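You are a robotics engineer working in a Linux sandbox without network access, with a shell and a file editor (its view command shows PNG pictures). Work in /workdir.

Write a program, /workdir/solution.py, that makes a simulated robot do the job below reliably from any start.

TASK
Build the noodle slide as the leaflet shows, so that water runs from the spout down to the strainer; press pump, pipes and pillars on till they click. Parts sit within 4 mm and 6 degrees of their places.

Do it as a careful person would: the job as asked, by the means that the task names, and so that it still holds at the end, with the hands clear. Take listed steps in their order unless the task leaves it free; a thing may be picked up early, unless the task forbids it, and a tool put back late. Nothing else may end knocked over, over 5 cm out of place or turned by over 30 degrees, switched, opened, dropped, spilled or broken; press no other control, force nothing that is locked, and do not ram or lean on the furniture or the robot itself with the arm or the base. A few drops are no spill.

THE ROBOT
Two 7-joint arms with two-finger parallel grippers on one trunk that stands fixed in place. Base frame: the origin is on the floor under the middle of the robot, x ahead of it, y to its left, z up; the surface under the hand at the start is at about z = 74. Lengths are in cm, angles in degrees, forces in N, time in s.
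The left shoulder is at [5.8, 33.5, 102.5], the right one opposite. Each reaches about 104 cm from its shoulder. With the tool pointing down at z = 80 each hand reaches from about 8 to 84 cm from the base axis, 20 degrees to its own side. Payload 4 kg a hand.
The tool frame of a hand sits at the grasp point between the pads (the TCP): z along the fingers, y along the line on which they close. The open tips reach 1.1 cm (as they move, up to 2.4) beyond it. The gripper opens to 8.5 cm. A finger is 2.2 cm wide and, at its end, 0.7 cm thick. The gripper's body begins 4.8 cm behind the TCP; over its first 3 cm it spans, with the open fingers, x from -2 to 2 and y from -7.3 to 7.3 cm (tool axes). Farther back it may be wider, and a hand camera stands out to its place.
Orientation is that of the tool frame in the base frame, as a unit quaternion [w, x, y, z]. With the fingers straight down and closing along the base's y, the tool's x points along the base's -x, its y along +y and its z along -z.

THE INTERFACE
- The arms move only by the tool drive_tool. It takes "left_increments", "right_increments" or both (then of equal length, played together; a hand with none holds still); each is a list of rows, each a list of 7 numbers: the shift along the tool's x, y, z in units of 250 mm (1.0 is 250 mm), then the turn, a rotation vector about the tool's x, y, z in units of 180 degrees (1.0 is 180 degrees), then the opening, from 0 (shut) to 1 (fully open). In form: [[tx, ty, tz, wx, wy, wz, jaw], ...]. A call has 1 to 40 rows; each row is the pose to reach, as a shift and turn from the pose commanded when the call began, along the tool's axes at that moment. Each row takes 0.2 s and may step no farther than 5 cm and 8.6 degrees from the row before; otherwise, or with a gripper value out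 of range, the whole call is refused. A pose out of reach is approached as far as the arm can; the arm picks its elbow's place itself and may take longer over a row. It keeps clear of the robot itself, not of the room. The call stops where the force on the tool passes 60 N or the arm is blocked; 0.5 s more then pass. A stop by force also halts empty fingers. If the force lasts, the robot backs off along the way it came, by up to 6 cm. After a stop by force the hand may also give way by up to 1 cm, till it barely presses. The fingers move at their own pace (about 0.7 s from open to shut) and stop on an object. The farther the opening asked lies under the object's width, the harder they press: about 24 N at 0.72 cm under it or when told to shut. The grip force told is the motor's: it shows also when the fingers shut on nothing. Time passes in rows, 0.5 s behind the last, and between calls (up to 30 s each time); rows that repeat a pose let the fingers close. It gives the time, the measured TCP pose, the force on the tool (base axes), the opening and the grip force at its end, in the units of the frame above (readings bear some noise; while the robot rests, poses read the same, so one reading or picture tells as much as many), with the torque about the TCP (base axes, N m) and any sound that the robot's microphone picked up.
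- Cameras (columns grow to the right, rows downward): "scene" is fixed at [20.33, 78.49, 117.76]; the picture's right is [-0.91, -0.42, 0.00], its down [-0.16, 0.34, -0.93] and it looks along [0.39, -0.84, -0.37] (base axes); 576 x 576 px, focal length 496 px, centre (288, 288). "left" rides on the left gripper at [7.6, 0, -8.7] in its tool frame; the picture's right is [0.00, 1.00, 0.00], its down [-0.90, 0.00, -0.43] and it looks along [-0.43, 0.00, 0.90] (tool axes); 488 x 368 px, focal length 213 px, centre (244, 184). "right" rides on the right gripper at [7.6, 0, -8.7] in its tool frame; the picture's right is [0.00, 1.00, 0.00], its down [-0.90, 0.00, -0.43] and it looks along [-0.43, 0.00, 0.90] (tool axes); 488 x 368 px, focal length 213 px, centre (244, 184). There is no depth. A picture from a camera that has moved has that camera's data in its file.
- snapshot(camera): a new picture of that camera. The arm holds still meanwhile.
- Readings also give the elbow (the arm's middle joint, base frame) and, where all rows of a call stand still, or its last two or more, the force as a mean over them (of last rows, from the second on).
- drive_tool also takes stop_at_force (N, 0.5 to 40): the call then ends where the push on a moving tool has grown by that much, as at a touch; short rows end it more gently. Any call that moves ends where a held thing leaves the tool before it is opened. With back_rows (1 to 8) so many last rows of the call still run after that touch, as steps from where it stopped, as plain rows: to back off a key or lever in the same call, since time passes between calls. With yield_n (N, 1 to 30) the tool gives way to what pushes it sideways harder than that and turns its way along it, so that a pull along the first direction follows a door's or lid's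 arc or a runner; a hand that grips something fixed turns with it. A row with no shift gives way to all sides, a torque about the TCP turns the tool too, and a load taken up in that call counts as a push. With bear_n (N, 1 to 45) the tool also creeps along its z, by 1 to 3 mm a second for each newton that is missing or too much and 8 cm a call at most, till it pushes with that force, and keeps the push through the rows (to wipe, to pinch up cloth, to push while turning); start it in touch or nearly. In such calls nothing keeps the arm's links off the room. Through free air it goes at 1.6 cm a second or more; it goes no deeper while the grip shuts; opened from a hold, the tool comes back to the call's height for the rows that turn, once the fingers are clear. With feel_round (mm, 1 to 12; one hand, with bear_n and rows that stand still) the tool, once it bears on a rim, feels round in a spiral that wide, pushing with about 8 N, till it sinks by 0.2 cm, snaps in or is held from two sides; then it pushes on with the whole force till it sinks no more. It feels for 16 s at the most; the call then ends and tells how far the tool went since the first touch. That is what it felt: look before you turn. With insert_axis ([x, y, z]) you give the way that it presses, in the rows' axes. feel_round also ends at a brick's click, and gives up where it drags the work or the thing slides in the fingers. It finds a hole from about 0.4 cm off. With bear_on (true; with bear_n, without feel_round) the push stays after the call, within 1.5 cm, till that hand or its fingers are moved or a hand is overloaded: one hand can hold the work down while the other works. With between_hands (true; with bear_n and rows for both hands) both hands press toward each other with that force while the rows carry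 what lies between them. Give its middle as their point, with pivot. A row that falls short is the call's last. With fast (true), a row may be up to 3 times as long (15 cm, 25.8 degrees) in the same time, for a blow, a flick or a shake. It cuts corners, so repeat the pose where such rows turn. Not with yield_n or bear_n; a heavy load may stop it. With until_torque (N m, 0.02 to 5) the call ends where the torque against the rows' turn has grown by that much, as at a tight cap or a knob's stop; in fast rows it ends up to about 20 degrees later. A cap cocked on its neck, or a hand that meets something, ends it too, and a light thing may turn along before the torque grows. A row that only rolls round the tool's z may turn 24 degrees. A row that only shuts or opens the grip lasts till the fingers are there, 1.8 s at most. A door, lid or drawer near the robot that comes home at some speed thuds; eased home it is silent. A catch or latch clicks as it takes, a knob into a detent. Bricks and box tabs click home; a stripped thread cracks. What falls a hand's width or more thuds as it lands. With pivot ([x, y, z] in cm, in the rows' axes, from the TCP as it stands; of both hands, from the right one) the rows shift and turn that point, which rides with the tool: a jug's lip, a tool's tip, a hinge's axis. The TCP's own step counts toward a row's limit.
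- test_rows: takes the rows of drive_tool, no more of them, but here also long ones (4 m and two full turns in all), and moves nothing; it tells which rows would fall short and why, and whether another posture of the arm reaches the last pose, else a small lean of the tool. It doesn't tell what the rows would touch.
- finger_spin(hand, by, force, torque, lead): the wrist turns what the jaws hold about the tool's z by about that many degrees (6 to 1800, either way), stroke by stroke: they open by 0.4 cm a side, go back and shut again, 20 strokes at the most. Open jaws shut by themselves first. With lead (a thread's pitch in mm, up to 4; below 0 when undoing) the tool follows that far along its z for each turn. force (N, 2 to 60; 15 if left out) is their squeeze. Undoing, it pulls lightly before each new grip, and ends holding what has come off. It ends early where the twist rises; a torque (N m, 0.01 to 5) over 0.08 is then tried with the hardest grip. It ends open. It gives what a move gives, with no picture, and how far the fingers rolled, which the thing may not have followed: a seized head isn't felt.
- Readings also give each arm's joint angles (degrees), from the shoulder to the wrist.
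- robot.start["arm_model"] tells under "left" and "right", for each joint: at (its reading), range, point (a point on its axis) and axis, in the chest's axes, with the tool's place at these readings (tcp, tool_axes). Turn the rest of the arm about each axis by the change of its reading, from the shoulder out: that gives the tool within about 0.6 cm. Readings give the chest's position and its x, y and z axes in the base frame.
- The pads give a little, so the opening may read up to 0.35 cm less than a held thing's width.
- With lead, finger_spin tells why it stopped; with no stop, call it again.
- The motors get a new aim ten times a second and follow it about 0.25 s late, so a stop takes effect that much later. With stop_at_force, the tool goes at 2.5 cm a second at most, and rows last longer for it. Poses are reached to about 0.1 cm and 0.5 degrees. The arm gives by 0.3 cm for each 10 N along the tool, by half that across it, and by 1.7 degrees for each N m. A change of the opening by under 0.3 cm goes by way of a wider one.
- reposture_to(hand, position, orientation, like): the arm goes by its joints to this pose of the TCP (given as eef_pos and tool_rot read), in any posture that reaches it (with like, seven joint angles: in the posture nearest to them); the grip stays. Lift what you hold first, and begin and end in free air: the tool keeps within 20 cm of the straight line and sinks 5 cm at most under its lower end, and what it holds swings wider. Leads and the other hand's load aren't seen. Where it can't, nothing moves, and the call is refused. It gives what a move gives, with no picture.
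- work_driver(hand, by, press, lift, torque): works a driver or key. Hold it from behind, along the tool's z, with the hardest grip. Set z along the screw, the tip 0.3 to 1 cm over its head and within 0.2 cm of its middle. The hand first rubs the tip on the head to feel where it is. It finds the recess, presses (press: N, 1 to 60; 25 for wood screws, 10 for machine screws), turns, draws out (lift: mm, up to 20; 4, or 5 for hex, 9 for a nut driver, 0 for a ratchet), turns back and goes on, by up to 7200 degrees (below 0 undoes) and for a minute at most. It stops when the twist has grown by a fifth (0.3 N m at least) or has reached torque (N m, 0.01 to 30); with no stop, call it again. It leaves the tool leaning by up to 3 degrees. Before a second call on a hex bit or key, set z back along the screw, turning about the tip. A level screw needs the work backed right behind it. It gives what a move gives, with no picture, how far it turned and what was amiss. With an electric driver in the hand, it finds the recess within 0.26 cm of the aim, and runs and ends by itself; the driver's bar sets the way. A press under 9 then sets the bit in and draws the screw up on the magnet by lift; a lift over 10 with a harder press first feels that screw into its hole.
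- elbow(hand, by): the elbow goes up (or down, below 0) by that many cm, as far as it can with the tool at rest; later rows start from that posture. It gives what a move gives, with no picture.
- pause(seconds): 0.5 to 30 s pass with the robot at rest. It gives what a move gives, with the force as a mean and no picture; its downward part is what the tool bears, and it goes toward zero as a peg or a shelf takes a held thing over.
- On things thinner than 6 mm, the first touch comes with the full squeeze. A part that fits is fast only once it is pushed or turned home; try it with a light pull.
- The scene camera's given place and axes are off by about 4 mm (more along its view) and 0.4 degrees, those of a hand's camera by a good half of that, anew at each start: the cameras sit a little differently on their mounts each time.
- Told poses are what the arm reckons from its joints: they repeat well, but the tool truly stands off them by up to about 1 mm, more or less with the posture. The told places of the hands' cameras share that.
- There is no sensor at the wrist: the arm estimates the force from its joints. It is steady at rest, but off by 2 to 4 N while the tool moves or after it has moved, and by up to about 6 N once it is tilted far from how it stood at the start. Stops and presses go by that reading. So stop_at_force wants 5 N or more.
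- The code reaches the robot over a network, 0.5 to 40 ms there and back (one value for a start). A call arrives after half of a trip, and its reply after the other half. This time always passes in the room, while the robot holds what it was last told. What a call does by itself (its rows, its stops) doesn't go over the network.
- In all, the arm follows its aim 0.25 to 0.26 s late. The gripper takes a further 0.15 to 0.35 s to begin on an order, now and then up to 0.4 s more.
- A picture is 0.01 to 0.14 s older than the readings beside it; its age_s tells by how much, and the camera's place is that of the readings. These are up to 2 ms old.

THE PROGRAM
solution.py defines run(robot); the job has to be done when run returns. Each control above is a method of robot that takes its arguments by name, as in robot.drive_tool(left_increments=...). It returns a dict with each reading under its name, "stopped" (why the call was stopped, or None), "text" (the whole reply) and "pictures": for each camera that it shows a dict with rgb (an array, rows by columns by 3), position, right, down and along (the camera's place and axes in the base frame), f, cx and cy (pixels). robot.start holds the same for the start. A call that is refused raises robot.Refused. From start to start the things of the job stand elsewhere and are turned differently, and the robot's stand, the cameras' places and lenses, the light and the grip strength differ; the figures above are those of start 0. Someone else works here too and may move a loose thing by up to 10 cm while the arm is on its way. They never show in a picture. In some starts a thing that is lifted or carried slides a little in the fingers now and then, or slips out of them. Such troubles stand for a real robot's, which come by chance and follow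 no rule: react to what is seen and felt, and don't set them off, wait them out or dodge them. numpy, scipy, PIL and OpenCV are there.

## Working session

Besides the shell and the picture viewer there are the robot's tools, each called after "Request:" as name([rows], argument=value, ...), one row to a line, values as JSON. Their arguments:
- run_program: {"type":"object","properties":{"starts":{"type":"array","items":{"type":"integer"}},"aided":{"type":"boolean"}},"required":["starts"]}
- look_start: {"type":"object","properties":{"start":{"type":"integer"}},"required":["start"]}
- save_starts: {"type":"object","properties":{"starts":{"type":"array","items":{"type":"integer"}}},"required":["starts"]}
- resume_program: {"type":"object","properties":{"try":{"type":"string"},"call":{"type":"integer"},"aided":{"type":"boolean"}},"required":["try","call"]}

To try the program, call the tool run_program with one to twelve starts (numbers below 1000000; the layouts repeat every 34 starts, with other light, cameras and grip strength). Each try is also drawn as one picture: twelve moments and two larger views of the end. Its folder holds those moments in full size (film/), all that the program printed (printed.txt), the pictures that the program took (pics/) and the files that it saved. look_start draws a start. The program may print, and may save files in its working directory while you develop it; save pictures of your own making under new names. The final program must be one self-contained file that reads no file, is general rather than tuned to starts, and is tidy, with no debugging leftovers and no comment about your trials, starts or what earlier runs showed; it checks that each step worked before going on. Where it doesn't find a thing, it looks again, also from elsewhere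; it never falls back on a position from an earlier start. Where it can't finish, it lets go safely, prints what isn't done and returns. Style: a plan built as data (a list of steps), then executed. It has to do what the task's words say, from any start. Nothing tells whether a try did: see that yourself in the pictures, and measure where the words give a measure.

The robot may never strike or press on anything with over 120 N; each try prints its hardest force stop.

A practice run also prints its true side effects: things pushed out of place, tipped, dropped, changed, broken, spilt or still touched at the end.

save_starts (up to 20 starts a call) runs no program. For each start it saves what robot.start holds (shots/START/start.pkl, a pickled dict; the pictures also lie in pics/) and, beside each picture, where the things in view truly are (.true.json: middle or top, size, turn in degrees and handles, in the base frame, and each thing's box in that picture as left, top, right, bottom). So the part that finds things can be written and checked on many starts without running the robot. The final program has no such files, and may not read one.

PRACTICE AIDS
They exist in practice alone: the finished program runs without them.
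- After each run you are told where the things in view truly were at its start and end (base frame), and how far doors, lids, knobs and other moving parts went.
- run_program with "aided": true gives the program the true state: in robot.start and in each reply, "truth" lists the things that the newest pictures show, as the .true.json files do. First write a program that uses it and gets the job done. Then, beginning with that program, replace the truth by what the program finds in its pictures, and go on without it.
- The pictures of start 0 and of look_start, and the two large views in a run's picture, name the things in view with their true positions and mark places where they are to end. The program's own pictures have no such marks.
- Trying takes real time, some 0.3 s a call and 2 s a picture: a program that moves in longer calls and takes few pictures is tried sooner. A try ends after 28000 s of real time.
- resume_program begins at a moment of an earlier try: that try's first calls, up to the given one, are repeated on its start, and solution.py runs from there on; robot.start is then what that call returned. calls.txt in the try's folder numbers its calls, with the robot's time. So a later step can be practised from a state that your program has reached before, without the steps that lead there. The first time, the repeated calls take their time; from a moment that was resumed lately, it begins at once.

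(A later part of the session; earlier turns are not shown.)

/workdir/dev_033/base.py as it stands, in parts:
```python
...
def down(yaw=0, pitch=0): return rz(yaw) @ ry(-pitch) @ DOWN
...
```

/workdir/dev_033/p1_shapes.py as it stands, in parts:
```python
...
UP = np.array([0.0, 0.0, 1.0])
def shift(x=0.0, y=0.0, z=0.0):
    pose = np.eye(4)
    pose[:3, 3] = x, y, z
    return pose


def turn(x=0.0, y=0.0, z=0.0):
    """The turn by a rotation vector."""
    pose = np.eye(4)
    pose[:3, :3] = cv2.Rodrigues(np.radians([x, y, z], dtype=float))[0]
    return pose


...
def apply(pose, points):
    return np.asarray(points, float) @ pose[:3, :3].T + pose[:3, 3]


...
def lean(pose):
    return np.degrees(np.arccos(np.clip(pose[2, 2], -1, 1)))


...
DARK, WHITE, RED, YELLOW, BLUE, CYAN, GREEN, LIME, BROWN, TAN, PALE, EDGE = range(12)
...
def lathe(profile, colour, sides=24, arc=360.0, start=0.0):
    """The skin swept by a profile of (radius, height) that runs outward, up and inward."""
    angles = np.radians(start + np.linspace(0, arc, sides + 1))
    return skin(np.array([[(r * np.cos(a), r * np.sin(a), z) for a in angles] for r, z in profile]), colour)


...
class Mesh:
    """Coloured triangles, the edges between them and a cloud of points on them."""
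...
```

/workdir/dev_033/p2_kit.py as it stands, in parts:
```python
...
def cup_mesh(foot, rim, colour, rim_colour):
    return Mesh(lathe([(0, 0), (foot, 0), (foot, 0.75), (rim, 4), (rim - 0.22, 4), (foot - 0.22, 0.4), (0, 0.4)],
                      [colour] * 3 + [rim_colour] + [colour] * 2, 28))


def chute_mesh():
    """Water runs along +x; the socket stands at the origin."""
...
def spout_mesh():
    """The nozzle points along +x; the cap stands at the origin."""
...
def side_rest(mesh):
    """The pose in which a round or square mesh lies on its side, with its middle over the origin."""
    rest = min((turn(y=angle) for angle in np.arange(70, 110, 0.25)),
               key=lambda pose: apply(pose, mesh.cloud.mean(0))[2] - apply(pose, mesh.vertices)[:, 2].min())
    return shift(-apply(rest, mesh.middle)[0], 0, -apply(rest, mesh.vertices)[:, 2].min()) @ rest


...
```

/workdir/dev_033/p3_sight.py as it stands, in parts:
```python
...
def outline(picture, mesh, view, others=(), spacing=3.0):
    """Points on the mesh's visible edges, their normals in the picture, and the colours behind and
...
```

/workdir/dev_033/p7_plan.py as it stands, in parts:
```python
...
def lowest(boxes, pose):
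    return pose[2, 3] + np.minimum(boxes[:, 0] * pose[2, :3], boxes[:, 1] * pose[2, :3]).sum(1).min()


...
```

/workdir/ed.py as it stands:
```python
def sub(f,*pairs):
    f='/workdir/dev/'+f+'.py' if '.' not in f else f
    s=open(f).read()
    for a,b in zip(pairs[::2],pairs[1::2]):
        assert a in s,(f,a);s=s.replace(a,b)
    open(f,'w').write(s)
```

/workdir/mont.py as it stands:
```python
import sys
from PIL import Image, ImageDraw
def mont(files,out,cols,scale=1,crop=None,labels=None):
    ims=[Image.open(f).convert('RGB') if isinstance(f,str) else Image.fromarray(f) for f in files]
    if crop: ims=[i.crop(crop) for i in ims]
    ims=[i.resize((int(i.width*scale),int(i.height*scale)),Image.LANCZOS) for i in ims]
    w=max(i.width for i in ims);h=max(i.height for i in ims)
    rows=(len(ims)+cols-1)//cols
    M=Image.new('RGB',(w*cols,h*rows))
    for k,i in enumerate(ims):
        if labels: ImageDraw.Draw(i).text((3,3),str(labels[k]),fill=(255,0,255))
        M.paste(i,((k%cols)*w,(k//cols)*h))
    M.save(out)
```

```bash
cd /workdir; cat dev/p8*.py dev/rec.py
```

```text
# ---------------------------------------------------------------- doing the steps

SURVEY = turn(z=180) @ turn(y=25) @ DOWN
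CLOSE_VIEWS = ((40, 20, 26), (0, 5, 20), (-100, -10, 18))
WIDE_VIEWS = ((40, 25, 40), (-60, 25, 40))
HOVER = 2.0
DRAG, TOUCH, PUSH, PRESS = 5.0, 8.0, 12.0, 24.0
TRIES = 16


class Builder:
    def __init__(self, robot):
        self.arms = [Arm(robot, "left"), Arm(robot, "right")]
        self.scene = Scene()
        self.surveys, self.calibrated = 0, False
        self.scene.find_basin([Picture(robot.start["pictures"][arm.name], arm.width, arm.mount) for arm in self.arms])

    # -------- getting about

    def travel(self, arm, goal, opening=None):
        opening = arm.opening if opening is None else opening
        up, across, down = plan_way(arm, goal, opening, self.scene.points(arm.held))
        arm.move(up)
        arm.opening = opening
        arm.move(across)
        arm.move(down)

    def park(self, arm):
        rest = shift(36, 52 * arm.side, 108) @ turn(z=180 + 25 * arm.side) @ DOWN
        if distance(arm.tool, rest) > 2:
            self.travel(arm, rest)
        if arm.is_wound():
            arm.unwind()

    def make_ready(self, arm):
        """Parks the other arm, and this one too if it has to unwind."""
        for other in self.arms:
            if other is not arm or arm.is_wound():
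                self.park(other)

    # -------- looking

    def survey(self):
        """Pictures of the whole table from above, each time from other places."""
        pictures = []
        dx, dy = 5 * min(self.surveys, 1) * np.cos(2.4 * self.surveys + np.array([0, np.pi / 2]))
        self.surveys += 1
        for arm in self.arms:
            self.make_ready(arm)
            far = 30 if arm.side > 0 else -40
            for x, y in ((-8, far), (15, far), (12, 8 * arm.side), (-8, 16 * arm.side)):
                self.travel(arm, arm.leaned(shift(*self.scene.table + (x + dx, y + dy, 34)) @ SURVEY), FULLY_OPEN)
                pictures.append(arm.look())
        return pictures

    def basin_views(self, views):
        """Pictures of the basin from (yaw, slant, gap), or from as much farther as is clear."""
        pictures = []
        points, boxes = self.scene.points(), hand_boxes(FULLY_OPEN)
        for arm in self.arms[::-1]:
            self.make_ready(arm)
            for yaw, slant, nearest in views:
                for gap in range(nearest, 50, 3):
                    pose = arm.leaned(camera_pose(self.scene.basin[:3, 3], 180 + yaw * arm.side, slant, gap))
                    if min(clearance(boxes, arm.leaned(shift(z=z) @ pose), points) for z in (0, 5, 10)) > 3.5:
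                        self.travel(arm, pose, FULLY_OPEN)
                        pictures.append(arm.look())
                        break
        return pictures

    def first_look(self):
        """Finds everything on the table and calibrates the cameras on the basin."""
        pictures = self.survey()
        if self.scene.basin is None and not self.scene.find_basin(pictures):
            raise Setback("the basin isn't to be seen")
        self.scene.calibrate(self.arms, pictures)
        self.scene.find_leaflet(pictures)
        self.scene.find_parts(pictures)
        if any(part.pose is None for part in self.scene.parts):
            self.scene.find_parts(pictures + self.survey())
        self.scene.calibrate(self.arms, pictures + self.basin_views(CLOSE_VIEWS))
        self.calibrated = True

    def look_again(self):
        pictures = self.survey()
        if not self.scene.track_basin(pictures) and not self.scene.find_basin(pictures):
            raise Setback("the basin isn't to be seen")
        for part, pose in self.scene.unseated(pictures):
            part.step, part.pose = None, pose
        self.scene.find_parts(pictures)
        self.scene.find_toppled(pictures)

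    def inspect(self):
        """A last look at the whole slide; a doubt is settled from other places."""
        pictures = self.basin_views(WIDE_VIEWS)
        self.scene.track_basin(pictures)
        if any(self.scene.unseated(pictures)):
            self.look_again()

    def measure_hold(self, arm, picture):
        """Measures how the part lies in the fingers now. Returns whether it was made out."""
        kind, view = arm.held.kind, inverse(picture.pose) @ arm.tool
        hold = inverse(arm.tool) @ aimed(kind, arm.tool @ arm.hold, [picture])
        x, support = fit_with_jumps(kind.mesh, [picture], lambda x: [view @ twist(x) @ hold],
                                    (0.08, 0.03, 0.04, 0.2, 0.5, 2 if kind is SPOUT else 0.5), (0.35, 0, 0.35, 0, 4, 0))
        arm.hold = twist(x) @ hold
        return support > 0.12

    # -------- handling

    def approach(self, arm, part, grip):
        """Brings the open fingers round the part, which has to be where it was expected."""
        expected, name = part.pose, part.kind.name
        self.make_ready(arm)
        self.travel(arm, arm.leaned(backed(expected @ grip.pose)), grip.opening)
        self.scene.follow_parts(part, arm.look())
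        if part.pose is None or distance(part.pose, expected) > 1.0 or angle_between(part.pose, expected) > 12:
            part.doubts.append(part.middle(expected))
            raise Setback(f"the {name} isn't where it was")
        aim = part.pose @ grip.pose
        if clearance(grip_boxes(grip.opening, grip.width), aim, self.scene.points(part)) < 0.05:
            raise Setback(f"something stands in the way of the {name}")
        arm.move([arm.leaned(backed(aim, APPROACH - 1))])
        if arm.drive([arm.leaned(pose) for pose in between(arm.tool, aim, 1.0)], stop_at_force=TOUCH + 1):
            raise Setback(f"the hand touched something on its way to the {name}")
        arm.move([aim])
        if not self.scene.refit(part, arm.look(), heading(expected), (0.2, 0.2, 3), (0.25, 0.25, 0)).confirms(0.35):
            raise Setback(f"the {name} isn't where it was")

    def pick(self, transfer):
        arm, part, kind = transfer.arm, transfer.part, transfer.part.kind
        part.pose = part.pose @ turn(z=transfer.pick_spin)
        self.approach(arm, part, transfer.grip)
        arm.shut()
        if abs(arm.width - transfer.grip.width) > 0.5:
            part.doubts.append(part.middle())
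            raise Setback(f"the fingers missed the {kind.name}")
        # The pads centre the part and square its flat sides, so only its place along them is open.
        found = self.scene.refit(part, arm.look(), heading(arm.tool @ DOWN), (0.2, 0.1, 4 if kind is SPOUT else 1), (0.35, 0, 0))
        part.pose = arm.source = kind.alike(found.pose, part.pose)
        arm.held, arm.hold, arm.girth = part, inverse(arm.tool) @ part.pose, arm.width

    def lower(self, arm, aim, depth):
        """Lowers the tool to the aim and a little beyond, till the part touches."""
        arm.move([shift(z=depth + 0.7) @ aim])
        arm.drive(between(arm.tool, shift(z=-0.7) @ aim, 0.25), stop_at_force=TOUCH)
        arm.check_grip()

    def let_go(self, arm):
        if arm.held:
            arm.held.pose = None if arm.is_empty() else arm.tool @ arm.hold
        arm.held = None
        arm.open()
        arm.move([arm.leaned(pose) for pose in between(arm.tool, backed(arm.tool), 1.5)])

    def set_down(self, arm, pose):
        part = arm.held
        self.travel(arm, arm.leaned(shift(z=HOVER + 1) @ pose @ inverse(arm.hold)))
        self.measure_hold(arm, arm.look())
        self.lower(arm, pose @ inverse(arm.hold), 0.8)
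        self.let_go(arm)
        part.pose = pose
        self.scene.relocate(part, arm.look())

    def drag(self, part, arm, pose, stroke):
        """Lowers the shut fingers onto the part's back or behind it, and takes it along."""
        self.make_ready(arm)
        self.travel(arm, shift(z=3.5) @ pose, 0)
        if arm.drive(between(arm.tool, pose, 0.25), stop_at_force=DRAG + 1):
            arm.bear(DRAG, stroke)
        else:
            arm.drive(between(arm.tool, shift(*stroke) @ pose, 0.25), stop_at_force=DRAG + 1)
        part.pose = shift(*stroke) @ part.pose
        arm.move([shift(z=4) @ arm.tool])

    def seat(self, arm, step, spin):
        """One go at fitting the held part. Returns whether it clicked or sank to its seat."""
        def aim():
            return self.scene.basin @ step.place @ turn(z=spin) @ inverse(arm.hold)

        def gap():
            return arm.tool[2, 3] - aim()[2, 3]

        def home():
            return "snap" in arm.heard if step.clicks else gap() < min(0.55 * step.depth, 0.7)

        self.travel(arm, arm.leaned(shift(z=step.depth + HOVER) @ aim()))
        picture = arm.look()
        if not self.measure_hold(arm, picture):
            raise Setback(f"the {step.kind.name} has shifted in the fingers")
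        arm.held.pose = arm.tool @ arm.hold
        self.scene.track_basin([picture])
        if clearance(hand_boxes(arm.width), aim(), self.scene.points(arm.held)) < 0.1:
            raise Setback(f"the {step.kind.name} lies too crooked in the fingers")
        arm.heard = ""
        self.lower(arm, aim(), step.depth)
        if not home():
            arm.bear(PUSH)
        if not home() and gap() > 0.55 * step.depth:
            arm.bear(TOUCH, feel_round=5)
        if not home() and step.clicks and gap() < 0.7 * step.depth:
            arm.bear(PRESS)
        return home()

    def has_landed(self, arm, step):
        """Whether the held part had dropped onto its seat. It may have clicked, so it is pressed and not lifted."""
        def offset():
            return (arm.tool @ arm.hold - self.scene.basin @ step.place)[:3, 3]

        if not step.clicks or np.hypot(*offset()[:2]) > 0.5 or offset()[2] > step.depth + 0.5:
            return False
        arm.heard = ""
        arm.bear(PRESS)
        self.measure_hold(arm, arm.look())
        return "snap" in arm.heard or offset()[2] < 0.55 * step.depth

    def free_hands(self):
        """Puts back what is held and lifts the hands clear."""
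        for arm in self.arms:
            if not arm.is_empty():
                self.set_down(arm, arm.source)
            elif arm.closed or clearance(hand_boxes(arm.width), arm.tool, self.scene.points()) < 2 or arm.tool[2, 3] < TABLE + 8:
                self.let_go(arm)

    # -------- steps

    def fit_part(self, transfer, step):
        """Picks the part, seats it and checks the seat: by its click, else by sight."""
        arm, part, scene = transfer.arm, transfer.part, self.scene
        self.pick(transfer)
        if not self.has_landed(arm, step) and not any(self.seat(arm, step, transfer.place_spin) for _ in range(3)):
            raise Setback(f"the {part.kind.name} doesn't go on")
        if step.clicks:
            part.step = step
        self.let_go(arm)
        pictures = [arm.look()]
        scene.track_basin(pictures)
        if not step.clicks:
            found, misfit = scene.misfit(part, step, pictures)
            if misfit > 1 or not found.confirms(0.7):
                part.pose = found.pose if found.quality > SURE else None
                raise Setback(f"the {part.kind.name} doesn't sit right")
        part.step, part.pose = step, scene.basin @ step.place

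    def rearrange(self, parts, whim):
        """Makes one of the parts easier to take: by a detour, by unseating what is above it, or by a drag."""
        scene, part = self.scene, parts[0]
        goal = scene.basin @ next(step.place for step in scene.undone() if step.kind is part.kind)
        detour = plan_detour(scene, self.arms, parts, goal, whim)
        if detour:
            transfer, station = detour
            self.pick(transfer)
            self.set_down(transfer.arm, station @ turn(z=transfer.place_spin))
        elif part in scene.strays() and scene.roof(part):
            scene.roof(part).step = None
        else:
            drag = is_fallen(part.pose) and plan_drag(scene, self.arms, part, whim)
            part.doubts.append(part.middle())
            if drag:
                self.drag(part, *drag)
            raise Setback(f"no grip on the {part.kind.name} was within reach")

    def attempt(self, step, whim):
        """Does the step, or something that makes it possible. Stray parts are taken out of the basin first."""
        scene = self.scene
        parts = [part for part in scene.loose(step.kind) if part.pose is not None]
        if any(stray.kind is not step.kind for stray in scene.strays()):
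            self.rearrange(scene.strays()[:1], whim)
        elif not parts:
            scene.loose(step.kind)[0].misses += 1
            raise Setback(f"the {step.kind.name} isn't to be seen")
        else:
            transfer = plan_transfer(scene, self.arms, parts, scene.basin @ step.place, whim)
            if transfer:
                self.fit_part(transfer, step)
            else:
                self.rearrange(parts, whim)

    def build(self):
        """Works on the first step that isn't done; after a setback it looks at everything anew."""
        tries, setbacks, unsure = Counter(), Counter(), True
        while self.scene.undone() and tries[self.scene.undone()[0].text] < TRIES:
            text = self.scene.undone()[0].text
            tries[text] += 1
            try:
                if unsure:
                    self.free_hands()
                    (self.look_again if self.calibrated else self.first_look)()
                unsure = False
                self.attempt(self.scene.undone()[0], setbacks[text] // 2)
                if not self.scene.undone():
                    self.inspect()
            except Setback as setback:
                print(f"{text}: {setback}")
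                setbacks[text] += 1
                unsure = True

    def withdraw(self):
        """Leaves both hands empty and clear of the slide."""
        for _ in range(3):
            try:
                self.free_hands()
                for arm in self.arms:
                    self.park(arm)
                return
            except Setback as setback:
                print(f"withdrawing: {setback}")


def run(robot):
    builder = Builder(robot)
    builder.build()
    builder.withdraw()
    for step in builder.scene.undone():
        print("not done:", step.text)


import pickle, time, traceback
np.set_printoptions(precision=2, suppress=True, linewidth=200)
TRACE = []
class Recorder:
    def __init__(s, robot):
        s._r = robot; s.start = robot.start; s.Refused = robot.Refused; s.log = [('start', {}, s._pack(robot.start))]
    def _pack(s, rep):
        rep = dict(rep)
        if rep.get('pictures'):
            rep['pictures'] = {c: {**p, 'rgb': cv2.imencode('.png', np.asarray(p['rgb']))[1].tobytes()} for c, p in rep['pictures'].items()}
        return rep
    def __getattr__(s, name):
        def call(**kw):
            rep = getattr(s._r, name)(**kw); s.log.append((name, kw, s._pack(rep)))
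            opts = {k: v for k, v in kw.items() if not k.endswith('increments') and k not in ('camera', 'insert_axis')}
            if name == 'drive_tool' and (opts or rep.get('stopped') or rep.get('heard')):
                h = 'left' if 'left_increments' in kw else 'right'
                say(f"      {opts} -> {rep.get(h + '_eef_pos')} F{rep.get(h + '_force')} w{rep.get(h + '_grip_width')} {(rep.get('stopped') or '')[:70]} {rep.get('heard') or ''}")
            return rep
        return call
def say(*a): TRACE.append(f'[{len(REC.log) - 1}] ' + ' '.join(map(str, a)))
def show(v):
    if isinstance(v, np.ndarray) and v.shape == (4, 4): return f'<{v[:3, 3]} yaw{heading(v):.1f} lean{lean(v):.1f}>'
    if isinstance(v, Transfer): return f'T({v.cost:.1f} {v.arm.name} {v.part.kind.name} {show(v.part.pose)} tilt{lean(v.grip.pose @ DOWN):.0f} o{v.grip.opening:.1f} {v.grip.pose[:3, 3]} {v.pick_spin} {v.place_spin})'
    if isinstance(v, Step): return v.text
    if isinstance(v, Part): return v.kind.name
    if isinstance(v, Arm): return v.name
    if isinstance(v, (tuple, list)): return '(' + ' '.join(map(show, v)) + ')'
    if isinstance(v, (float, np.floating)): return f'{v:.2f}'
    if isinstance(v, (Picture, Builder, Scene)): return ''
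    return str(v)
def spy(owner, name, before=False, after=None):
    get, put = (owner.get, owner.__setitem__) if isinstance(owner, dict) else (lambda n: getattr(owner, n, None), lambda n, v: setattr(owner, n, v))
    f = get(name)
    if f is None: return
    def g(*a, **k):
        if before: say(name, *map(show, a))
        t = time.time()
        try: r = f(*a, **k)
        except Setback as e:
            say('   !!', name, e); raise
        if not before or r is not None or after: say('   ', name, '->', show(r) if r is not None else '', after(*a) if after else '', f'{time.time() - t:.0f}s' if time.time() - t > 3 else '')
        return r
    put(name, g)
spy(Builder, 'attempt', True)
spy(Builder, 'look_again', True)
spy(Arm, 'unwind', after=lambda a: a.joints)
spy(Scene, 'misfit')
spy(Builder, 'fit_part')
spy(Builder, 'pick', True, lambda b, t, *a: f'w{t.arm.width} hold {show(t.grip.pose @ t.arm.hold) if t.arm.held else None}')
spy(Builder, 'set_down')
_mh = Builder.measure_hold
def measure_hold(b, arm, picture):
    old = arm.hold; r = _mh(b, arm, picture); d = arm.hold @ inverse(old)
    say('    check_hold -> (' + str(np.r_[d[:3, 3], rotation_vector(d)]), '%.2f)' % fit(arm.held.kind.mesh, [picture], lambda x: [inverse(picture.pose) @ arm.tool @ arm.hold], [1])[1]); return r
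Builder.measure_hold = measure_hold
RATE, LEFT, SCATTER, BROWN_IN = 0.0, [2], [], []
def drop_on_way(b, arm, goal, lo=-2, hi=14):
    rng = np.random.default_rng(int(abs(arm.tool[0, 3] * 1000 + arm.tool[1, 3] * 77)))
    way = sum(map(list, plan_way(arm, goal, arm.opening, b.scene.points(arm.held))), [])
    out = np.array([(np.abs(apply(inverse(b.scene.basin), p[:3, 3]))[:2] - 14.4).max() for p in way])
    k = int(np.clip(np.argmax(out < rng.uniform(lo, hi)), 1, len(way) - 2))
    arm.drive(way[:k]); arm.closed = False; arm.drive(way[k:k + 4]); say('TEST DROP', arm.held.kind.name, way[k][:3, 3] - b.scene.basin[:3, 3]); arm.shut(); arm.check_grip()
_travel = Builder.travel
def travel(b, arm, goal, opening=None):
    rng = np.random.default_rng(int(abs(arm.tool[0, 3] * 1000 + arm.tool[1, 3] * 77)) + 1)
    if arm.held and LEFT[0] and any(s.clicks and s.kind is arm.held.kind for s in PLAN) and distance(arm.tool, goal) > 8 and b.scene.in_basin(goal[:3, 3]) and rng.random() < RATE:
        LEFT[0] -= 1
        drop_on_way(b, arm, goal)
    if BROWN_IN and arm.held and arm.held.kind is BROWN_PIPE and b.scene.in_basin(goal[:3, 3]) and distance(arm.tool, goal) > 8:
        BROWN_IN.clear(); drop_on_way(b, arm, goal, -8, -1)
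    _travel(b, arm, goal, opening)
_attempt = Builder.attempt
def attempt(b, step, whim):
    if SCATTER and step.kind is GREEN_PIPE:
        SCATTER.clear()
        for st in PLAN[5:]:
            if not st.clicks: continue
            try:
                goal = b.scene.basin @ st.place
                t = plan_transfer(b.scene, b.arms, [p for p in b.scene.loose(st.kind) if p.pose is not None], goal, 0)
                if not t: continue
                b.pick(t); drop_on_way(b, t.arm, t.arm.leaned(shift(z=4) @ goal @ turn(z=t.place_spin) @ inverse(t.arm.hold)))
            except Setback: b.free_hands()
        say('SCATTERED'); raise Setback('scattered')
    _attempt(b, step, whim)
Builder.attempt = attempt
Builder.travel = travel
spy(Builder, 'seat', after=lambda b, arm, step, spin: 'gap %.2f' % (arm.tool - b.scene.basin @ step.place @ turn(z=spin) @ inverse(arm.hold))[2, 3])
spy(globals(), 'plan_detour')
spy(globals(), 'plan_drag')
spy(Builder, 'drag')
spy(Builder, 'rearrange', True)
spy(Scene, 'find_toppled', after=lambda s, *a: ' '.join(f'{p.kind.name}:{p.middle().round(1)}{lean(p.pose):.0f}' for p in s.loose() if p.pose is not None and lean(p.pose) > 0.1))
spy(Scene, 'relocate', after=lambda s, p, *a: p.kind.name + show(p.pose))
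spy(Scene, 'track_basin', after=lambda s, *a: show(s.basin))
spy(Scene, 'calibrate', after=lambda s, arms, p: show(s.basin) + str(arms[0].mount) + str(arms[1].mount))
spy(Scene, 'find_parts', after=lambda s, *a: ' '.join(f'{p.kind.name}:{None if p.pose is None else p.pose[:2, 3].round(1)}' for p in s.loose()))
_run = run
def run(robot):
    global REC
    REC = Recorder(robot)
    try: _run(REC)
    except SystemExit: pass
    except BaseException: say(traceback.format_exc()); raise
    finally:
        pickle.dump(REC.log, open('rec.pkl', 'wb')); open('trace.txt', 'w').write('\n'.join(TRACE) + '\n')
```

```bash
cd /workdir; for f in ed.py dv.py t11.py t53.py t56.py t58.py chk.py t47.py t18.py; do echo "#### $f"; cat $f; done
```

```text
#### ed.py
def sub(f,*pairs):
    f='/workdir/dev/'+f+'.py' if '.' not in f else f
    s=open(f).read()
    for a,b in zip(pairs[::2],pairs[1::2]):
        assert a in s,(f,a);s=s.replace(a,b)
    open(f,'w').write(s)
#### dv.py
import pickle,json,glob,sys,time
from mont import *
def lib(*names):
    return ''.join(open(f'/workdir/dev/{n}.py').read() for n in names)
exec(compile(lib('p1_shapes','p2_kit','p3_sight','p4_search','p5_arm','p6_scene','p7_plan'),'lib','exec'))
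def tool_of(read,h):
    q=read[h+'_tool_rot'];T=np.eye(4);T[:3,:3]=Rotation.from_quat([q[1],q[2],q[3],q[0]]).as_matrix();T[:3,3]=read[h+'_eef_pos'];return T
def mkpic(l,mount,gains=None):
    return Picture(l['pic'],l['read'][l['cam']+'_grip_width'],mount[l['cam']],gains and gains[l['cam']])
def overlay(pic,solids,scale=3,crop=None,pad=14,free=True):
    im=cv2.resize(np.clip(pic.rgb,0,255).astype(np.uint8),None,fx=scale,fy=scale,interpolation=cv2.INTER_CUBIC)
    vs=[(m,inverse(pic.pose)@T) for m,T in solids];allp=[]
    for m,v in vs:
        pts,n,_=outline(pic,m,v,(),2.0)
        if not len(pts): continue
        P=apply(v,pts);px=pic.pixels(P)
        ok=unhidden(P,vs)&(pic.shows(px)|(not free));allp.append(px[ok])
        for u in px[ok]: cv2.circle(im,tuple(int(k) for k in (u+.5)*scale*16-8),10,(255,0,255),-1,cv2.LINE_AA,4)
    if free:
        cs,_=cv2.findContours(cv2.resize(pic.free,None,fx=scale,fy=scale,interpolation=cv2.INTER_NEAREST),cv2.RETR_LIST,cv2.CHAIN_APPROX_NONE);cv2.drawContours(im,cs,-1,(0,255,255),1)
    if crop is True and allp and len(allp[0]):
        a=allp[0];lo=np.maximum(a.min(0)-pad,0)*scale;hi=(a.max(0)+pad)*scale
        im=im[int(lo[1]):int(hi[1]),int(lo[0]):int(hi[0])]
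    elif crop and crop is not True: im=im[crop[1]*scale:crop[3]*scale,crop[0]*scale:crop[2]*scale]
    return im.copy()
MESH=dict(pump=PUMP,sleeve=SLEEVE,pot=POT,strainer=STRAINER,green=GREEN_PIPE,brown=BROWN_PIPE,red=RED_PILLAR,yellow=YELLOW_PILLAR,blue=BLUE_PILLAR,white=WHITE_PILLAR,chute=CHUTE,spout=SPOUT);KIND=dict(MESH);MESH={k:v.mesh for k,v in KIND.items()}
NAMES={'green chute':'chute','blue filter sleeve':'sleeve','water spout':'spout','noodle strainer':'strainer','red relish pot':'pot','red pillar':'red','yellow pillar':'yellow','blue pillar':'blue','white pillar':'white','little white pump':'pump','long green pipe':'green','short brown pipe':'brown'}
def truepose(t):
    k=NAMES[t['name']];m=MESH[k]
    return k,shift(t['centre'][0],t['centre'][1],t['foot_top_z'][0])@turn(z=t['yaw'])@shift(-m.middle[0],0,0)
def start_truth(i):
    T={}
    for c in ['scene','right','left']:
        for t in json.load(open(f'/workdir/shots/{i}/pics/000_{c}.true.json'))['things']: T[(t['name'],tuple(t['centre']))]=t
    return [truepose(t) for t in T.values() if t['name'] in NAMES]
def render_labels(pic,solids,step=1):
    lab=np.full((pic.height,pic.width),-1);dep=np.full(lab.shape,np.inf);who=np.full(lab.shape,-1)
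    for k,(m,T) in enumerate(solids):
        v=inverse(pic.pose)@T;P=apply(v,m.vertices)
        if (P[:,2]<1).any(): continue
        px=pic.pixels(P);lo=np.maximum(np.floor(px.min(0)),0).astype(int);hi=np.minimum(np.ceil(px.max(0))+1,(pic.width,pic.height)).astype(int)
        if (hi<=lo).any(): continue
        X,Y=np.meshgrid(np.arange(lo[0],hi[0]),np.arange(lo[1],hi[1]));X=X.ravel();Y=Y.ravel();C=apply(v,m.corners)
        front=np.sum(C[:,0]*(m.normals@v[:3,:3].T),1)<0;C=C[front];col=m.colours[front]
        for a in range(0,len(X),8000):
            x,y=X[a:a+8000],Y[a:a+8000]
            d,f=first_hits(np.stack([(x-pic.centre[0])/pic.focal,(y-pic.centre[1])/pic.focal,x*0+1.],1),C)
            ok=d<dep[y,x];dep[y[ok],x[ok]]=d[ok];lab[y[ok],x[ok]]=col[f[ok]];who[y[ok],x[ok]]=k
    return lab,who

PAL=np.array([(40,40,60),(255,255,255),(255,0,0),(255,255,0),(0,0,255),(0,220,255),(0,160,0),(170,255,120),(130,60,0),(230,150,60),(255,200,255)],float)
def classes(pic):
    k=pic.shades.argmax(0);w=pic.shades.max(0)[...,None]
    return (PAL[k]*w+np.array([128,128,128])*(1-w)).astype(np.uint8)*pic.free[...,None]

def unpack(rep):
    rep=dict(rep)
    if rep.get('pictures'): rep['pictures']={c:{**p,'rgb':cv2.imdecode(np.frombuffer(p['rgb'],np.uint8),1)} for c,p in rep['pictures'].items()}
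    return rep
def load(run):
    return [(n,kw,unpack(r)) for n,kw,r in pickle.load(open(f'/workdir/runs/{run}/rec.pkl','rb'))]
def run_mount(run):
    import re,os
    f=f'/workdir/runs/{run}/trace.txt'
    if not os.path.exists(f): return None
    l=[l for l in open(f) if 'calibrate' in l][-1];a=re.findall(r'\[([^\]]*)\]',l)[-2:]
    return {h:np.array(v.split(),float) for h,v in zip(('left','right'),a)}
def run_pictures(run,mount=None,keep=lambda k:True):
    mount=mount or run_mount(run)
    L=load(run);s=L[0][2];mount=mount or {h:np.zeros(6) for h in('left','right')}
    w={h:s[h+'_grip_width'] for h in mount};g={h:Picture(s['pictures'][h],w[h],mount[h]).gains for h in mount};out=[]
    for k,(n,kw,r) in enumerate(L):
        for h in mount: w[h]=r.get(h+'_grip_width',w[h])
        if n=='snapshot' and keep(k):
            h=kw['camera'];p=Picture(r['pictures'][h],min(w[h],8.5),mount[h],g[h]);p.hand=h;p.w=w[h];p.call=k;p.truth=r.get('truth');out.append(p)
    return out,mount

def fit_on_table(mesh, pose, pictures, others, reaches=(4, 2.5, 1.5), spread=(0.6, 0.6, 10)):
    backs = [inverse(picture.pose) for picture in pictures]
    x, support = fit(mesh, pictures, lambda x: backs @ slid(pose, x), spread, others, reaches)
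    return slid(pose, x), support
def truths(P):
    T={}
    for p in P:
        for t in p.truth:
            if t['name'] in NAMES: T[(t['name'],tuple(np.round(t['centre'])))]=(*truepose(t),t)
    return list(T.values())
#### t11.py
from dv import *
BAS={0:(56.5,-3),1:(56.5,-8),2:(51.5,2),3:(51.5,2),4:(61.5,-3),5:(56.5,-3),6:(51.5,-8),7:(61.5,-8),8:(56.5,-8),9:(56.5,7),10:(51.5,-3),11:(51.5,7),12:(51.5,-8),13:(51.5,7),14:(56.5,-8),15:(66.5,2),16:(61.5,-3),17:(56.5,7),18:(61.5,-13),19:(51.5,-3)}
def true_scene(i):
    s=pickle.load(open(f'shots/{i}/start.pkl','rb'))
    class R: start=s
    arms=[Arm(R,'left'),Arm(R,'right')];sc=Scene();sc.set_basin(shift(*BAS[i],74))
    sc.find_leaflet([Picture(s['pictures'][h],8.5,np.zeros(6)) for h in('left','right')])
    for k,T in start_truth(i):
        [p for p in sc.parts if p.kind is KIND[k] and p.pose is None][0].pose=T
    return sc,arms
if __name__=='__main__':
  for i in map(int,sys.argv[1:]):
    sc,arms=true_scene(i);t=time.time();out=[]
    for st in PLAN:
        ps=[p for p in sc.loose(st.kind) if p.pose is not None]
        if not ps: out.append('?');continue
        tr=plan_transfer(sc,arms,ps,sc.basin@st.place);d=''
        for _ in range(3):
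            if tr: break
            tr,stn=plan_detour(sc,arms,ps,sc.basin@st.place,0);d+=f'[{tr.part.kind.name} {tr.part.pose[:2,3].round()}->{stn[:2,3].round()} {tr.cost:.0f}]';tr.part.pose=stn
            tr=plan_transfer(sc,arms,ps,sc.basin@st.place)
        if d: out.append(d)
        p=tr.part if tr else ps[0]
        out.append(f'{tr.arm.name[0]}{lean(tr.grip.pose@DOWN):.0f}'+(f'({tr.cost:.0f})' if tr.cost>3 else '') if tr else 'NONE'+str(p.pose[:2,3].round()))
        p.step=st;sc.set_basin(sc.basin)
    print(i,(sc.leaflet-sc.basin)[:2,3].round(),' '.join(out),round(time.time()-t))
#### t53.py
# scattered runs: scenes with the truth for what stands; finder for what has fallen
from dv import *
import re
def scattered(run,second=False):
    tr=open(f'runs/{run}/trace.txt').read();c=int(re.search(r'\[(\d+)\] SCATTERED',tr)[1])
    P,mount=run_pictures(run,keep=lambda k:k>c);T={(t['name'],k):t for p in P for t in p.truth for k in [tuple(np.round(t['centre'])) if t['name'] in('green chute','red relish pot') else 0] if t['name'] in NAMES}
    m=re.findall(r'track_basin -> \w+ <\[([^\]]*)\] yaw([-\d.]+)',tr)[-1]
    sc=Scene();sc.set_basin(shift(*np.array(m[0].split(),float))@turn(z=float(m[1])))
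    for st in PLAN[:5]: sc.loose(st.kind)[0].step=st
    sc.set_basin(sc.basin);sc.find_leaflet(P[:8]);truth={}
    for t in T.values():
        k,pose=truepose(t);c=[p for p in sc.loose(KIND[k]) if p not in truth]
        if c: c[0].pose=pose if t['tilt']<2 and t['foot_top_z'][0]<74.1 else None;truth[c[0]]=t
    return sc,(P[8:] if second else P[:8]),truth
def err(p,pose,t):
    if pose is None: return 'None'
    return f"d{np.linalg.norm(apply(pose,p.kind.mesh.middle)-t['centre']):.1f} t{lean(pose)-t['tilt']:.0f}"
def freed(mesh,pose,pictures,others):
    backs=[inverse(q.pose) for q in pictures]
    x,s=fit(mesh,pictures,lambda x:backs@tumbled(mesh,pose,x),(.5,.5,.5,5,5,12),others)
    return judged(mesh,tumbled(mesh,pose,x),s,pictures,others)
if __name__=='__main__':
  for run in sys.argv[1:]:
    sc,P,truth=scattered(run);places=sc.table_places(1.0)
    for p,t in truth.items():
        if p.pose is not None: continue
        t0=time.time();m=sc.search_dropped(p,P,places,12);u=sc.search(p,P,places,12)
        print(run[-2:],p.kind.name,t['tilt'],f'{m.quality:.2f}',err(p,m.pose,t),f'upright {u.quality:.2f}',f'{time.time()-t0:.0f}s',flush=True)
#### t56.py
# Monte Carlo: a click part lies flat somewhere along its way; can the planner get it home?
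from t11 import *
def solve(sc,arms,st,log=None):
    ps=[p for p in sc.loose(st.kind) if p.pose is not None];d=''
    for _ in range(9):
        if plan_transfer(sc,arms,ps,sc.basin@st.place): return True,d
        r=plan_detour(sc,arms,ps,sc.basin@st.place,0)
        if not r:
            g=is_fallen(ps[0].pose) and plan_drag(sc,arms,ps[0],0)
            if not g: return False,d
            d+=f'D{g[2][:2].round().astype(int)} ';ps[0].pose=shift(*g[2]*.85)@ps[0].pose;continue
        tr,stn=r
        d+=('n' if tr.part not in ps else 'L' if is_fallen(stn) else 'U')+f'{tr.cost:.0f} ';tr.part.pose=stn
    return False,d+'loop'
def case(i,k,seed):
    rng=np.random.default_rng([i,k,seed]);sc,arms=true_scene(i)
    for st in PLAN[:k]:
        c=sorted(sc.loose(st.kind),key=lambda p:p.pose is None);c[0].step=st
    sc.set_basin(sc.basin);st=PLAN[k];p=sc.loose(st.kind)[0]
    if p.pose is None: return None
    pts=sc.points(p);tree=cKDTree(pts[pts[:,2]>74.65]);goal=(sc.basin@st.place)[:2,3];m=p.kind.mesh
    for _ in range(300):
        xy=p.pose[:2,3]+(goal-p.pose[:2,3])*rng.uniform(0,1)**1.5+rng.normal(0,4,2)
        F=sc.settled(p.kind,shift(*xy,74)@turn(z=rng.uniform(0,360))@p.kind.fallen)
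        if xy[0]>sc.basin[0,3]-21 and tree.query(apply(F,m.points))[0].min()>.25 and clearance(m.box*.6+.4*m.middle,F,pts)>0: break
    p.pose=F;return sc,arms,st,p
if __name__=='__main__':
  seed=int(sys.argv[1])
  for i in map(int,sys.argv[2:]):
    out=[];t=time.time()
    for k,st in enumerate(PLAN):
        c=st.clicks and case(i,k,seed)
        if not c: continue
        sc,arms,st,p=c;rel=(p.middle()-sc.basin[:3,3])[:2].round();inb=sc.in_basin(p.middle());ax=p.pose[:2,2].round(1)
        ok,d=solve(sc,arms,st);out.append(f"{k}{'B' if inb else ''}:{d}"+('' if ok else f'FAIL{rel}{ax}'))
    print(i,'|'.join(out),round(time.time()-t),flush=True)
#### t58.py
# brown pipe lies/stands in the basin under the finished chutes: planner-only rehearsal of the recovery
from t11 import *
def solve2(sc,arms,n=40):
    d=''
    for _ in range(n):
        if not sc.undone(): return True,d
        st=sc.undone()[0];ps=[p for p in sc.loose(st.kind) if p.pose is not None]
        if any(s.kind is not st.kind for s in sc.strays()): ps=sc.strays()[:1]
        else:
            if not ps: return True,d+'unseen'
            t=plan_transfer(sc,arms,ps,sc.basin@st.place)
            if t: t.part.step=st;sc.set_basin(sc.basin);d+=f'[{[s is st for s in PLAN].index(True)}]';continue
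        p=ps[0];goal=sc.basin@next(s.place for s in sc.undone() if s.kind is p.kind)
        r=plan_detour(sc,arms,ps,goal,0)
        if r:
            tr,stn=r;d+=tr.part.kind.name[:2]+('n' if tr.part not in ps else 'L' if is_fallen(stn) else 'U')+' ';tr.part.pose=stn
        elif p in sc.strays() and sc.roof(p): sc.roof(p).step=None;d+='off '
        else:
            g=is_fallen(p.pose) and plan_drag(sc,arms,p,0)
            if not g: return False,d
            d+=f'D{g[2][:2].round().astype(int)} ';p.pose=shift(*g[2]*.85)@p.pose
    return False,d+'loop'
if __name__=='__main__':
  for i in map(int,sys.argv[2:]):
    rng=np.random.default_rng([i,int(sys.argv[1])]);sc,arms=true_scene(i);t=time.time()
    for st in PLAN[:14]:
        c=sorted(sc.loose(st.kind),key=lambda p:p.pose is None);c[0].step=st
    sc.set_basin(sc.basin);p=sc.loose(BROWN_PIPE)[0];m=p.kind.mesh
    pts=sc.points(p);tree=cKDTree(pts[pts[:,2]>74.65])
    for _ in range(3000):
        xy=sc.basin[:2,3]+rng.uniform(-13,13,2)
        F=sc.settled(p.kind,shift(*xy,74)@turn(z=rng.uniform(0,360))@p.kind.fallen)
        if tree.query(apply(F,m.points))[0].min()>.25 and clearance(m.box*.6+.4*m.middle,F,pts)>0: break
    p.pose=F;rel=(p.middle()-sc.basin[:3,3])[:2].round();ax=p.pose[:2,2].round(1)
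    print(i,rel,ax,*solve2(sc,arms),round(time.time()-t),flush=True)
#### chk.py
# verdict from the truth in an aided run: every part against its place in the basin's frame (basin fitted to the four pillars)
from dv import *
import re
def verdict(run):
    L=pickle.load(open(f'runs/{run}/rec.pkl','rb'));T=[]
    for n,kw,r in L[::-1][:14]:
        for t in r.get('truth') or []:
            if t['name'] in NAMES and not any(u['name']==t['name'] and np.linalg.norm(np.subtract(u['centre'],t['centre']))<1.5 for u in T): T.append(t)
    P=[(truepose(t),t['tilt']) for t in T];pl={k:p for (k,p),_ in P if k in POSTS or k=='pump'};ref={**POSTS,'pump':PUMP_PEG}
    pl={k:p for k,p in pl.items() if abs(p[2,3]-74.6)<.15}
    if len(pl)<3: return 'too few fast parts'
    a=np.array([ref[k] for k in pl]);b=np.array([p[:2,3] for p in pl.values()]);a0,b0=a-a.mean(0),b-b.mean(0)
    B=turn(z=np.degrees(np.arctan2(np.sum(a0[:,0]*b0[:,1]-a0[:,1]*b0[:,0]),np.sum(a0*b0))));B[:3,3]=(*(b.mean(0)-B[:2,:2]@a.mean(0)),74)
    bad=[];wd=wy=0
    for st in PLAN:
        c=[(distance(p,B@st.place),p,tl) for (k,p),tl in P if KIND[k] is st.kind]
        if not c: bad.append('unseen '+st.kind.name);continue
        d,p,tl=min(c,key=lambda v:v[0]);y=abs(wrapped(heading(p)-heading(B@st.place),st.kind.period)) if st.kind.period else 0
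        if d>.35 or y>4.5 or tl>3: bad.append(f'{st.kind.name} d{d:.2f} y{y:.0f} t{tl}')
        else: wd,wy=max(wd,d),max(wy,y)
    return f'{"OK" if not bad else bad} worst {wd:.2f}cm {wy:.1f}deg basin yaw {heading(B):.1f}'
for pat in sys.argv[1:]:
  for d in sorted(glob.glob(f'runs/{pat}*')):
    run=d[5:];tr=open(d+'/trace.txt').read()
    jumps=[m for m in re.findall(r'\[(\d+)\]\s+check_hold -> \(\[([^\]]*)\] ([\d.]+)',tr) if (np.abs(np.array(m[1].split(),float))>(.2,.2,.22,2,2,2)).any() or float(m[2])<.28]
    q=[float(x) for x in re.findall(r'misfit -> \(\(([\d.]+)',tr)]
    print(run,verdict(run),'feels',tr.count('feel_round'),'minq',min(q,default=0))
    for m in jumps: print('     slide',m[0],np.array(m[1].split(),float),m[2])
    for l in tr.split('\n'):
        if re.search(r'!! (attempt|look_again)|TEST DROP|thud|Error|plan_detour|seat -> False|passed its|blocked',l): print('    ',l[:170])
#### t47.py
from dv import *
# t47.py run ... : the last survey picture that shows the basin best
ims=[];lab=[]
for a in sys.argv[1:]:
    run,x,y=a.split(':');L=pickle.load(open(f'runs/{run}/rec.pkl','rb'));tgt=np.array([float(x),float(y),76]);c=[]
    for k in range(len(L)-1,len(L)-45,-1):
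        if L[k][0]=='snapshot':
            s=L[k][2]['pictures'][L[k][1]['camera']];v=tgt-s['position'];d=v@s['along']
            u=np.array([v@s['right'],v@s['down']])/d*s['f']+(s['cx'],s['cy'])
            if d>0 and 70<u[0]<418 and 50<u[1]<215: c.append((np.linalg.norm(v),k,u))
    for _,k,u in sorted(c,key=lambda t:t[0])[:1]:
        im=unpack(L[k][2])['pictures'][L[k][1]['camera']]['rgb'];u=u.astype(int)
        ims.append(np.ascontiguousarray(im[max(u[1]-75,0):u[1]+75,max(u[0]-85,0):u[0]+85]));lab.append(f'{run} {k}')
mont(ims,'v/a.png',3,2.4,labels=lab)
#### t18.py
from dv import *
# t18.py run:call,call ... -> montage of program pictures
ims=[];lab=[]
for a in sys.argv[1:]:
    run,cs=a.split(':');L=pickle.load(open(f'runs/{run}/rec.pkl','rb'))
    for c in map(int,cs.split(',')):
        while L[c][0]!='snapshot': c-=1
        ims.append(unpack(L[c][2])['pictures'][L[c][1]['camera']]['rgb']);lab.append(f'{run} {c}')
mont(ims,'v/a.png',min(3,len(ims)),1.0,labels=lab)
```

```bash
cd /workdir; cat > e.py <<'EOF'
from ed import sub
sub('p1_shapes','import itertools\n','import functools\nimport itertools\n')
sub('p2_kit','''def side_rest(mesh):
    """The pose in which a round or square mesh lies on its side, with its middle over the origin."""
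    rest = min((turn(y=angle) for angle in np.arange(70, 110, 0.25)),
               key=lambda pose: apply(pose, mesh.cloud.mean(0))[2] - apply(pose, mesh.vertices)[:, 2].min())
    return shift(-apply(rest, mesh.middle)[0], 0, -apply(rest, mesh.vertices)[:, 2].min()) @ rest


class Kind:
    """A sort of part. It looks the same after a turn by period (0: after any turn), and it is
    gripped with the TCP at height over its foot, where it is width wide. A part that has the
    table's colour is spotted by its cue, a piece of its outline."""

    def __init__(self, name, mesh, period, height, width, cue=None):
        self.name, self.mesh, self.period, self.height, self.width = name, mesh, period, height, width
        self.cue = cue or mesh
        self.fallen = side_rest(mesh) if period < 360 else None
''','''def grounded(mesh, pose):
    """The pose, shifted so that the mesh touches the ground with the middle of its axis over the origin."""
    x, y, _ = apply(pose, mesh.middle * UP)
    return shift(-x, -y, -apply(pose, mesh.vertices)[:, 2].min()) @ pose


def at_rest(mesh, start, rolls=(0,)):
    """The pose near start in which the mesh's weight lies lowest."""
    weight = mesh.cloud.mean(0)
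    poses = [grounded(mesh, turn(roll, pitch) @ start) for roll in rolls for pitch in np.arange(-20, 20.1, 0.5)]
    return min(poses, key=lambda pose: apply(pose, weight)[2])


class Kind:
    """A sort of part. It looks the same after a turn by period (0: after any turn), and it is
    gripped with the TCP at height over its foot, where it is width wide. A part that has the
    table's colour is spotted by its cue, a piece of its outline.

    rests are the poses in which it can stay on the table: standing, on its sides and, if it
    overturns, upside down. Let go in one of the releases, it comes to stand.
    """

    def __init__(self, name, mesh, period, height, width, cue=None, overturns=False):
        self.name, self.mesh, self.period, self.height, self.width = name, mesh, period, height, width
        self.cue = cue or mesh
        self.spins = np.arange(0, 360, period or 15)
        if period < 360:
            self.sides, self.releases = [at_rest(mesh, turn(y=90))], [np.eye(4)]
        else:
            self.sides = [at_rest(mesh, turn(x=roll), range(-16, 17)) for roll in (90, -90)]
            self.releases = [np.eye(4)] + [shift(z=0.55) @ grounded(mesh, turn(x=roll)) for roll in (16, -16)]
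        self.rests = [np.eye(4), *self.sides] + [at_rest(mesh, turn(x=180))] * overturns
''',
'''CHUTE = Kind("chute", chute_mesh(), 360, 3.7, 4.4)''','''CHUTE = Kind("chute", chute_mesh(), 360, 3.7, 4.4, overturns=True)''',
'''POT = Kind("red pot", cup_mesh(2.2, 2.48, RED, RED), 0, 3.5, 4.95)
STRAINER = Kind("strainer", cup_mesh(2.83, 3.87, TAN, PALE), 0, 4.2, 7.75, Mesh(lathe([(3.95, 4), (3.55, 4)], EDGE)))''',
'''POT = Kind("red pot", cup_mesh(2.2, 2.48, RED, RED), 0, 3.5, 4.95, overturns=True)
STRAINER = Kind("strainer", cup_mesh(2.83, 3.87, TAN, PALE), 0, 4.2, 7.75, Mesh(lathe([(3.95, 4), (3.55, 4)], EDGE)), True)''',
'''SPOUT = Kind("spout", spout_mesh(), 360, 2.9, 3.2)''','''SPOUT = Kind("spout", spout_mesh(), 360, 2.9, 3.2, overturns=True)''')
EOF
python e.py; cat > t63.py <<'EOF'
import time;t=time.time()
from dv import *
print(time.time()-t)
for k,kind in KIND.items():
    print(k,[(round(lean(r),1),r[2,:3].round(2).tolist(),round(apply(r,kind.mesh.middle)[2],2)) for r in kind.rests])
EOF
python t63.py
```

```text
1.1473701000213623
pump [(np.float64(0.0), [0.0, 0.0, 1.0], np.float64(2.39)), (np.float64(90.0), [-1.0, 0.0, 0.0], np.float64(1.82))]
sleeve [(np.float64(0.0), [0.0, 0.0, 1.0], np.float64(1.4)), (np.float64(90.0), [-1.0, 0.0, 0.0], np.float64(2.16))]
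pot [(np.float64(0.0), [0.0, 0.0, 1.0], np.float64(2.0)), (np.float64(86.0), [-1.0, 0.0, 0.07], np.float64(2.33)), (np.float64(180.0), [0.0, 0.0, -1.0], np.float64(2.0))]
strainer [(np.float64(0.0), [0.0, 0.0, 1.0], np.float64(2.0)), (np.float64(75.5), [-0.97, 0.0, 0.25], np.float64(3.25)), (np.float64(180.0), [0.0, 0.0, -1.0], np.float64(2.0))]
green [(np.float64(0.0), [0.0, 0.0, 1.0], np.float64(5.9)), (np.float64(93.0), [-1.0, 0.0, -0.05], np.float64(1.14))]
brown [(np.float64(0.0), [0.0, 0.0, 1.0], np.float64(4.3)), (np.float64(94.5), [-1.0, 0.0, -0.08], np.float64(1.13))]
red [(np.float64(0.0), [0.0, 0.0, 1.0], np.float64(8.38)), (np.float64(92.5), [-1.0, 0.0, -0.04], np.float64(1.29))]
yellow [(np.float64(0.0), [0.0, 0.0, 1.0], np.float64(6.38)), (np.float64(93.5), [-1.0, 0.0, -0.06], np.float64(1.3))]
blue [(np.float64(0.0), [0.0, 0.0, 1.0], np.float64(4.38)), (np.float64(96.0), [-0.99, 0.0, -0.1], np.float64(1.3))]
white [(np.float64(0.0), [0.0, 0.0, 1.0], np.float64(2.38)), (np.float64(107.0), [-0.96, 0.0, -0.29], np.float64(1.34))]
chute [(np.float64(0.0), [0.0, 0.0, 1.0], np.float64(2.38)), (np.float64(78.0), [0.02, 0.98, 0.21], np.float64(1.9)), (np.float64(78.0), [0.02, -0.98, 0.21], np.float64(1.9)), (np.float64(176.0), [-0.07, 0.0, -1.0], np.float64(1.74))]
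spout [(np.float64(0.0), [0.0, 0.0, 1.0], np.float64(1.59)), (np.float64(90.0), [-0.2, 0.98, 0.0], np.float64(1.15)), (np.float64(90.0), [-0.2, -0.98, 0.0], np.float64(1.15)), (np.float64(175.5), [-0.08, 0.0, -1.0], np.float64(1.5))]
```

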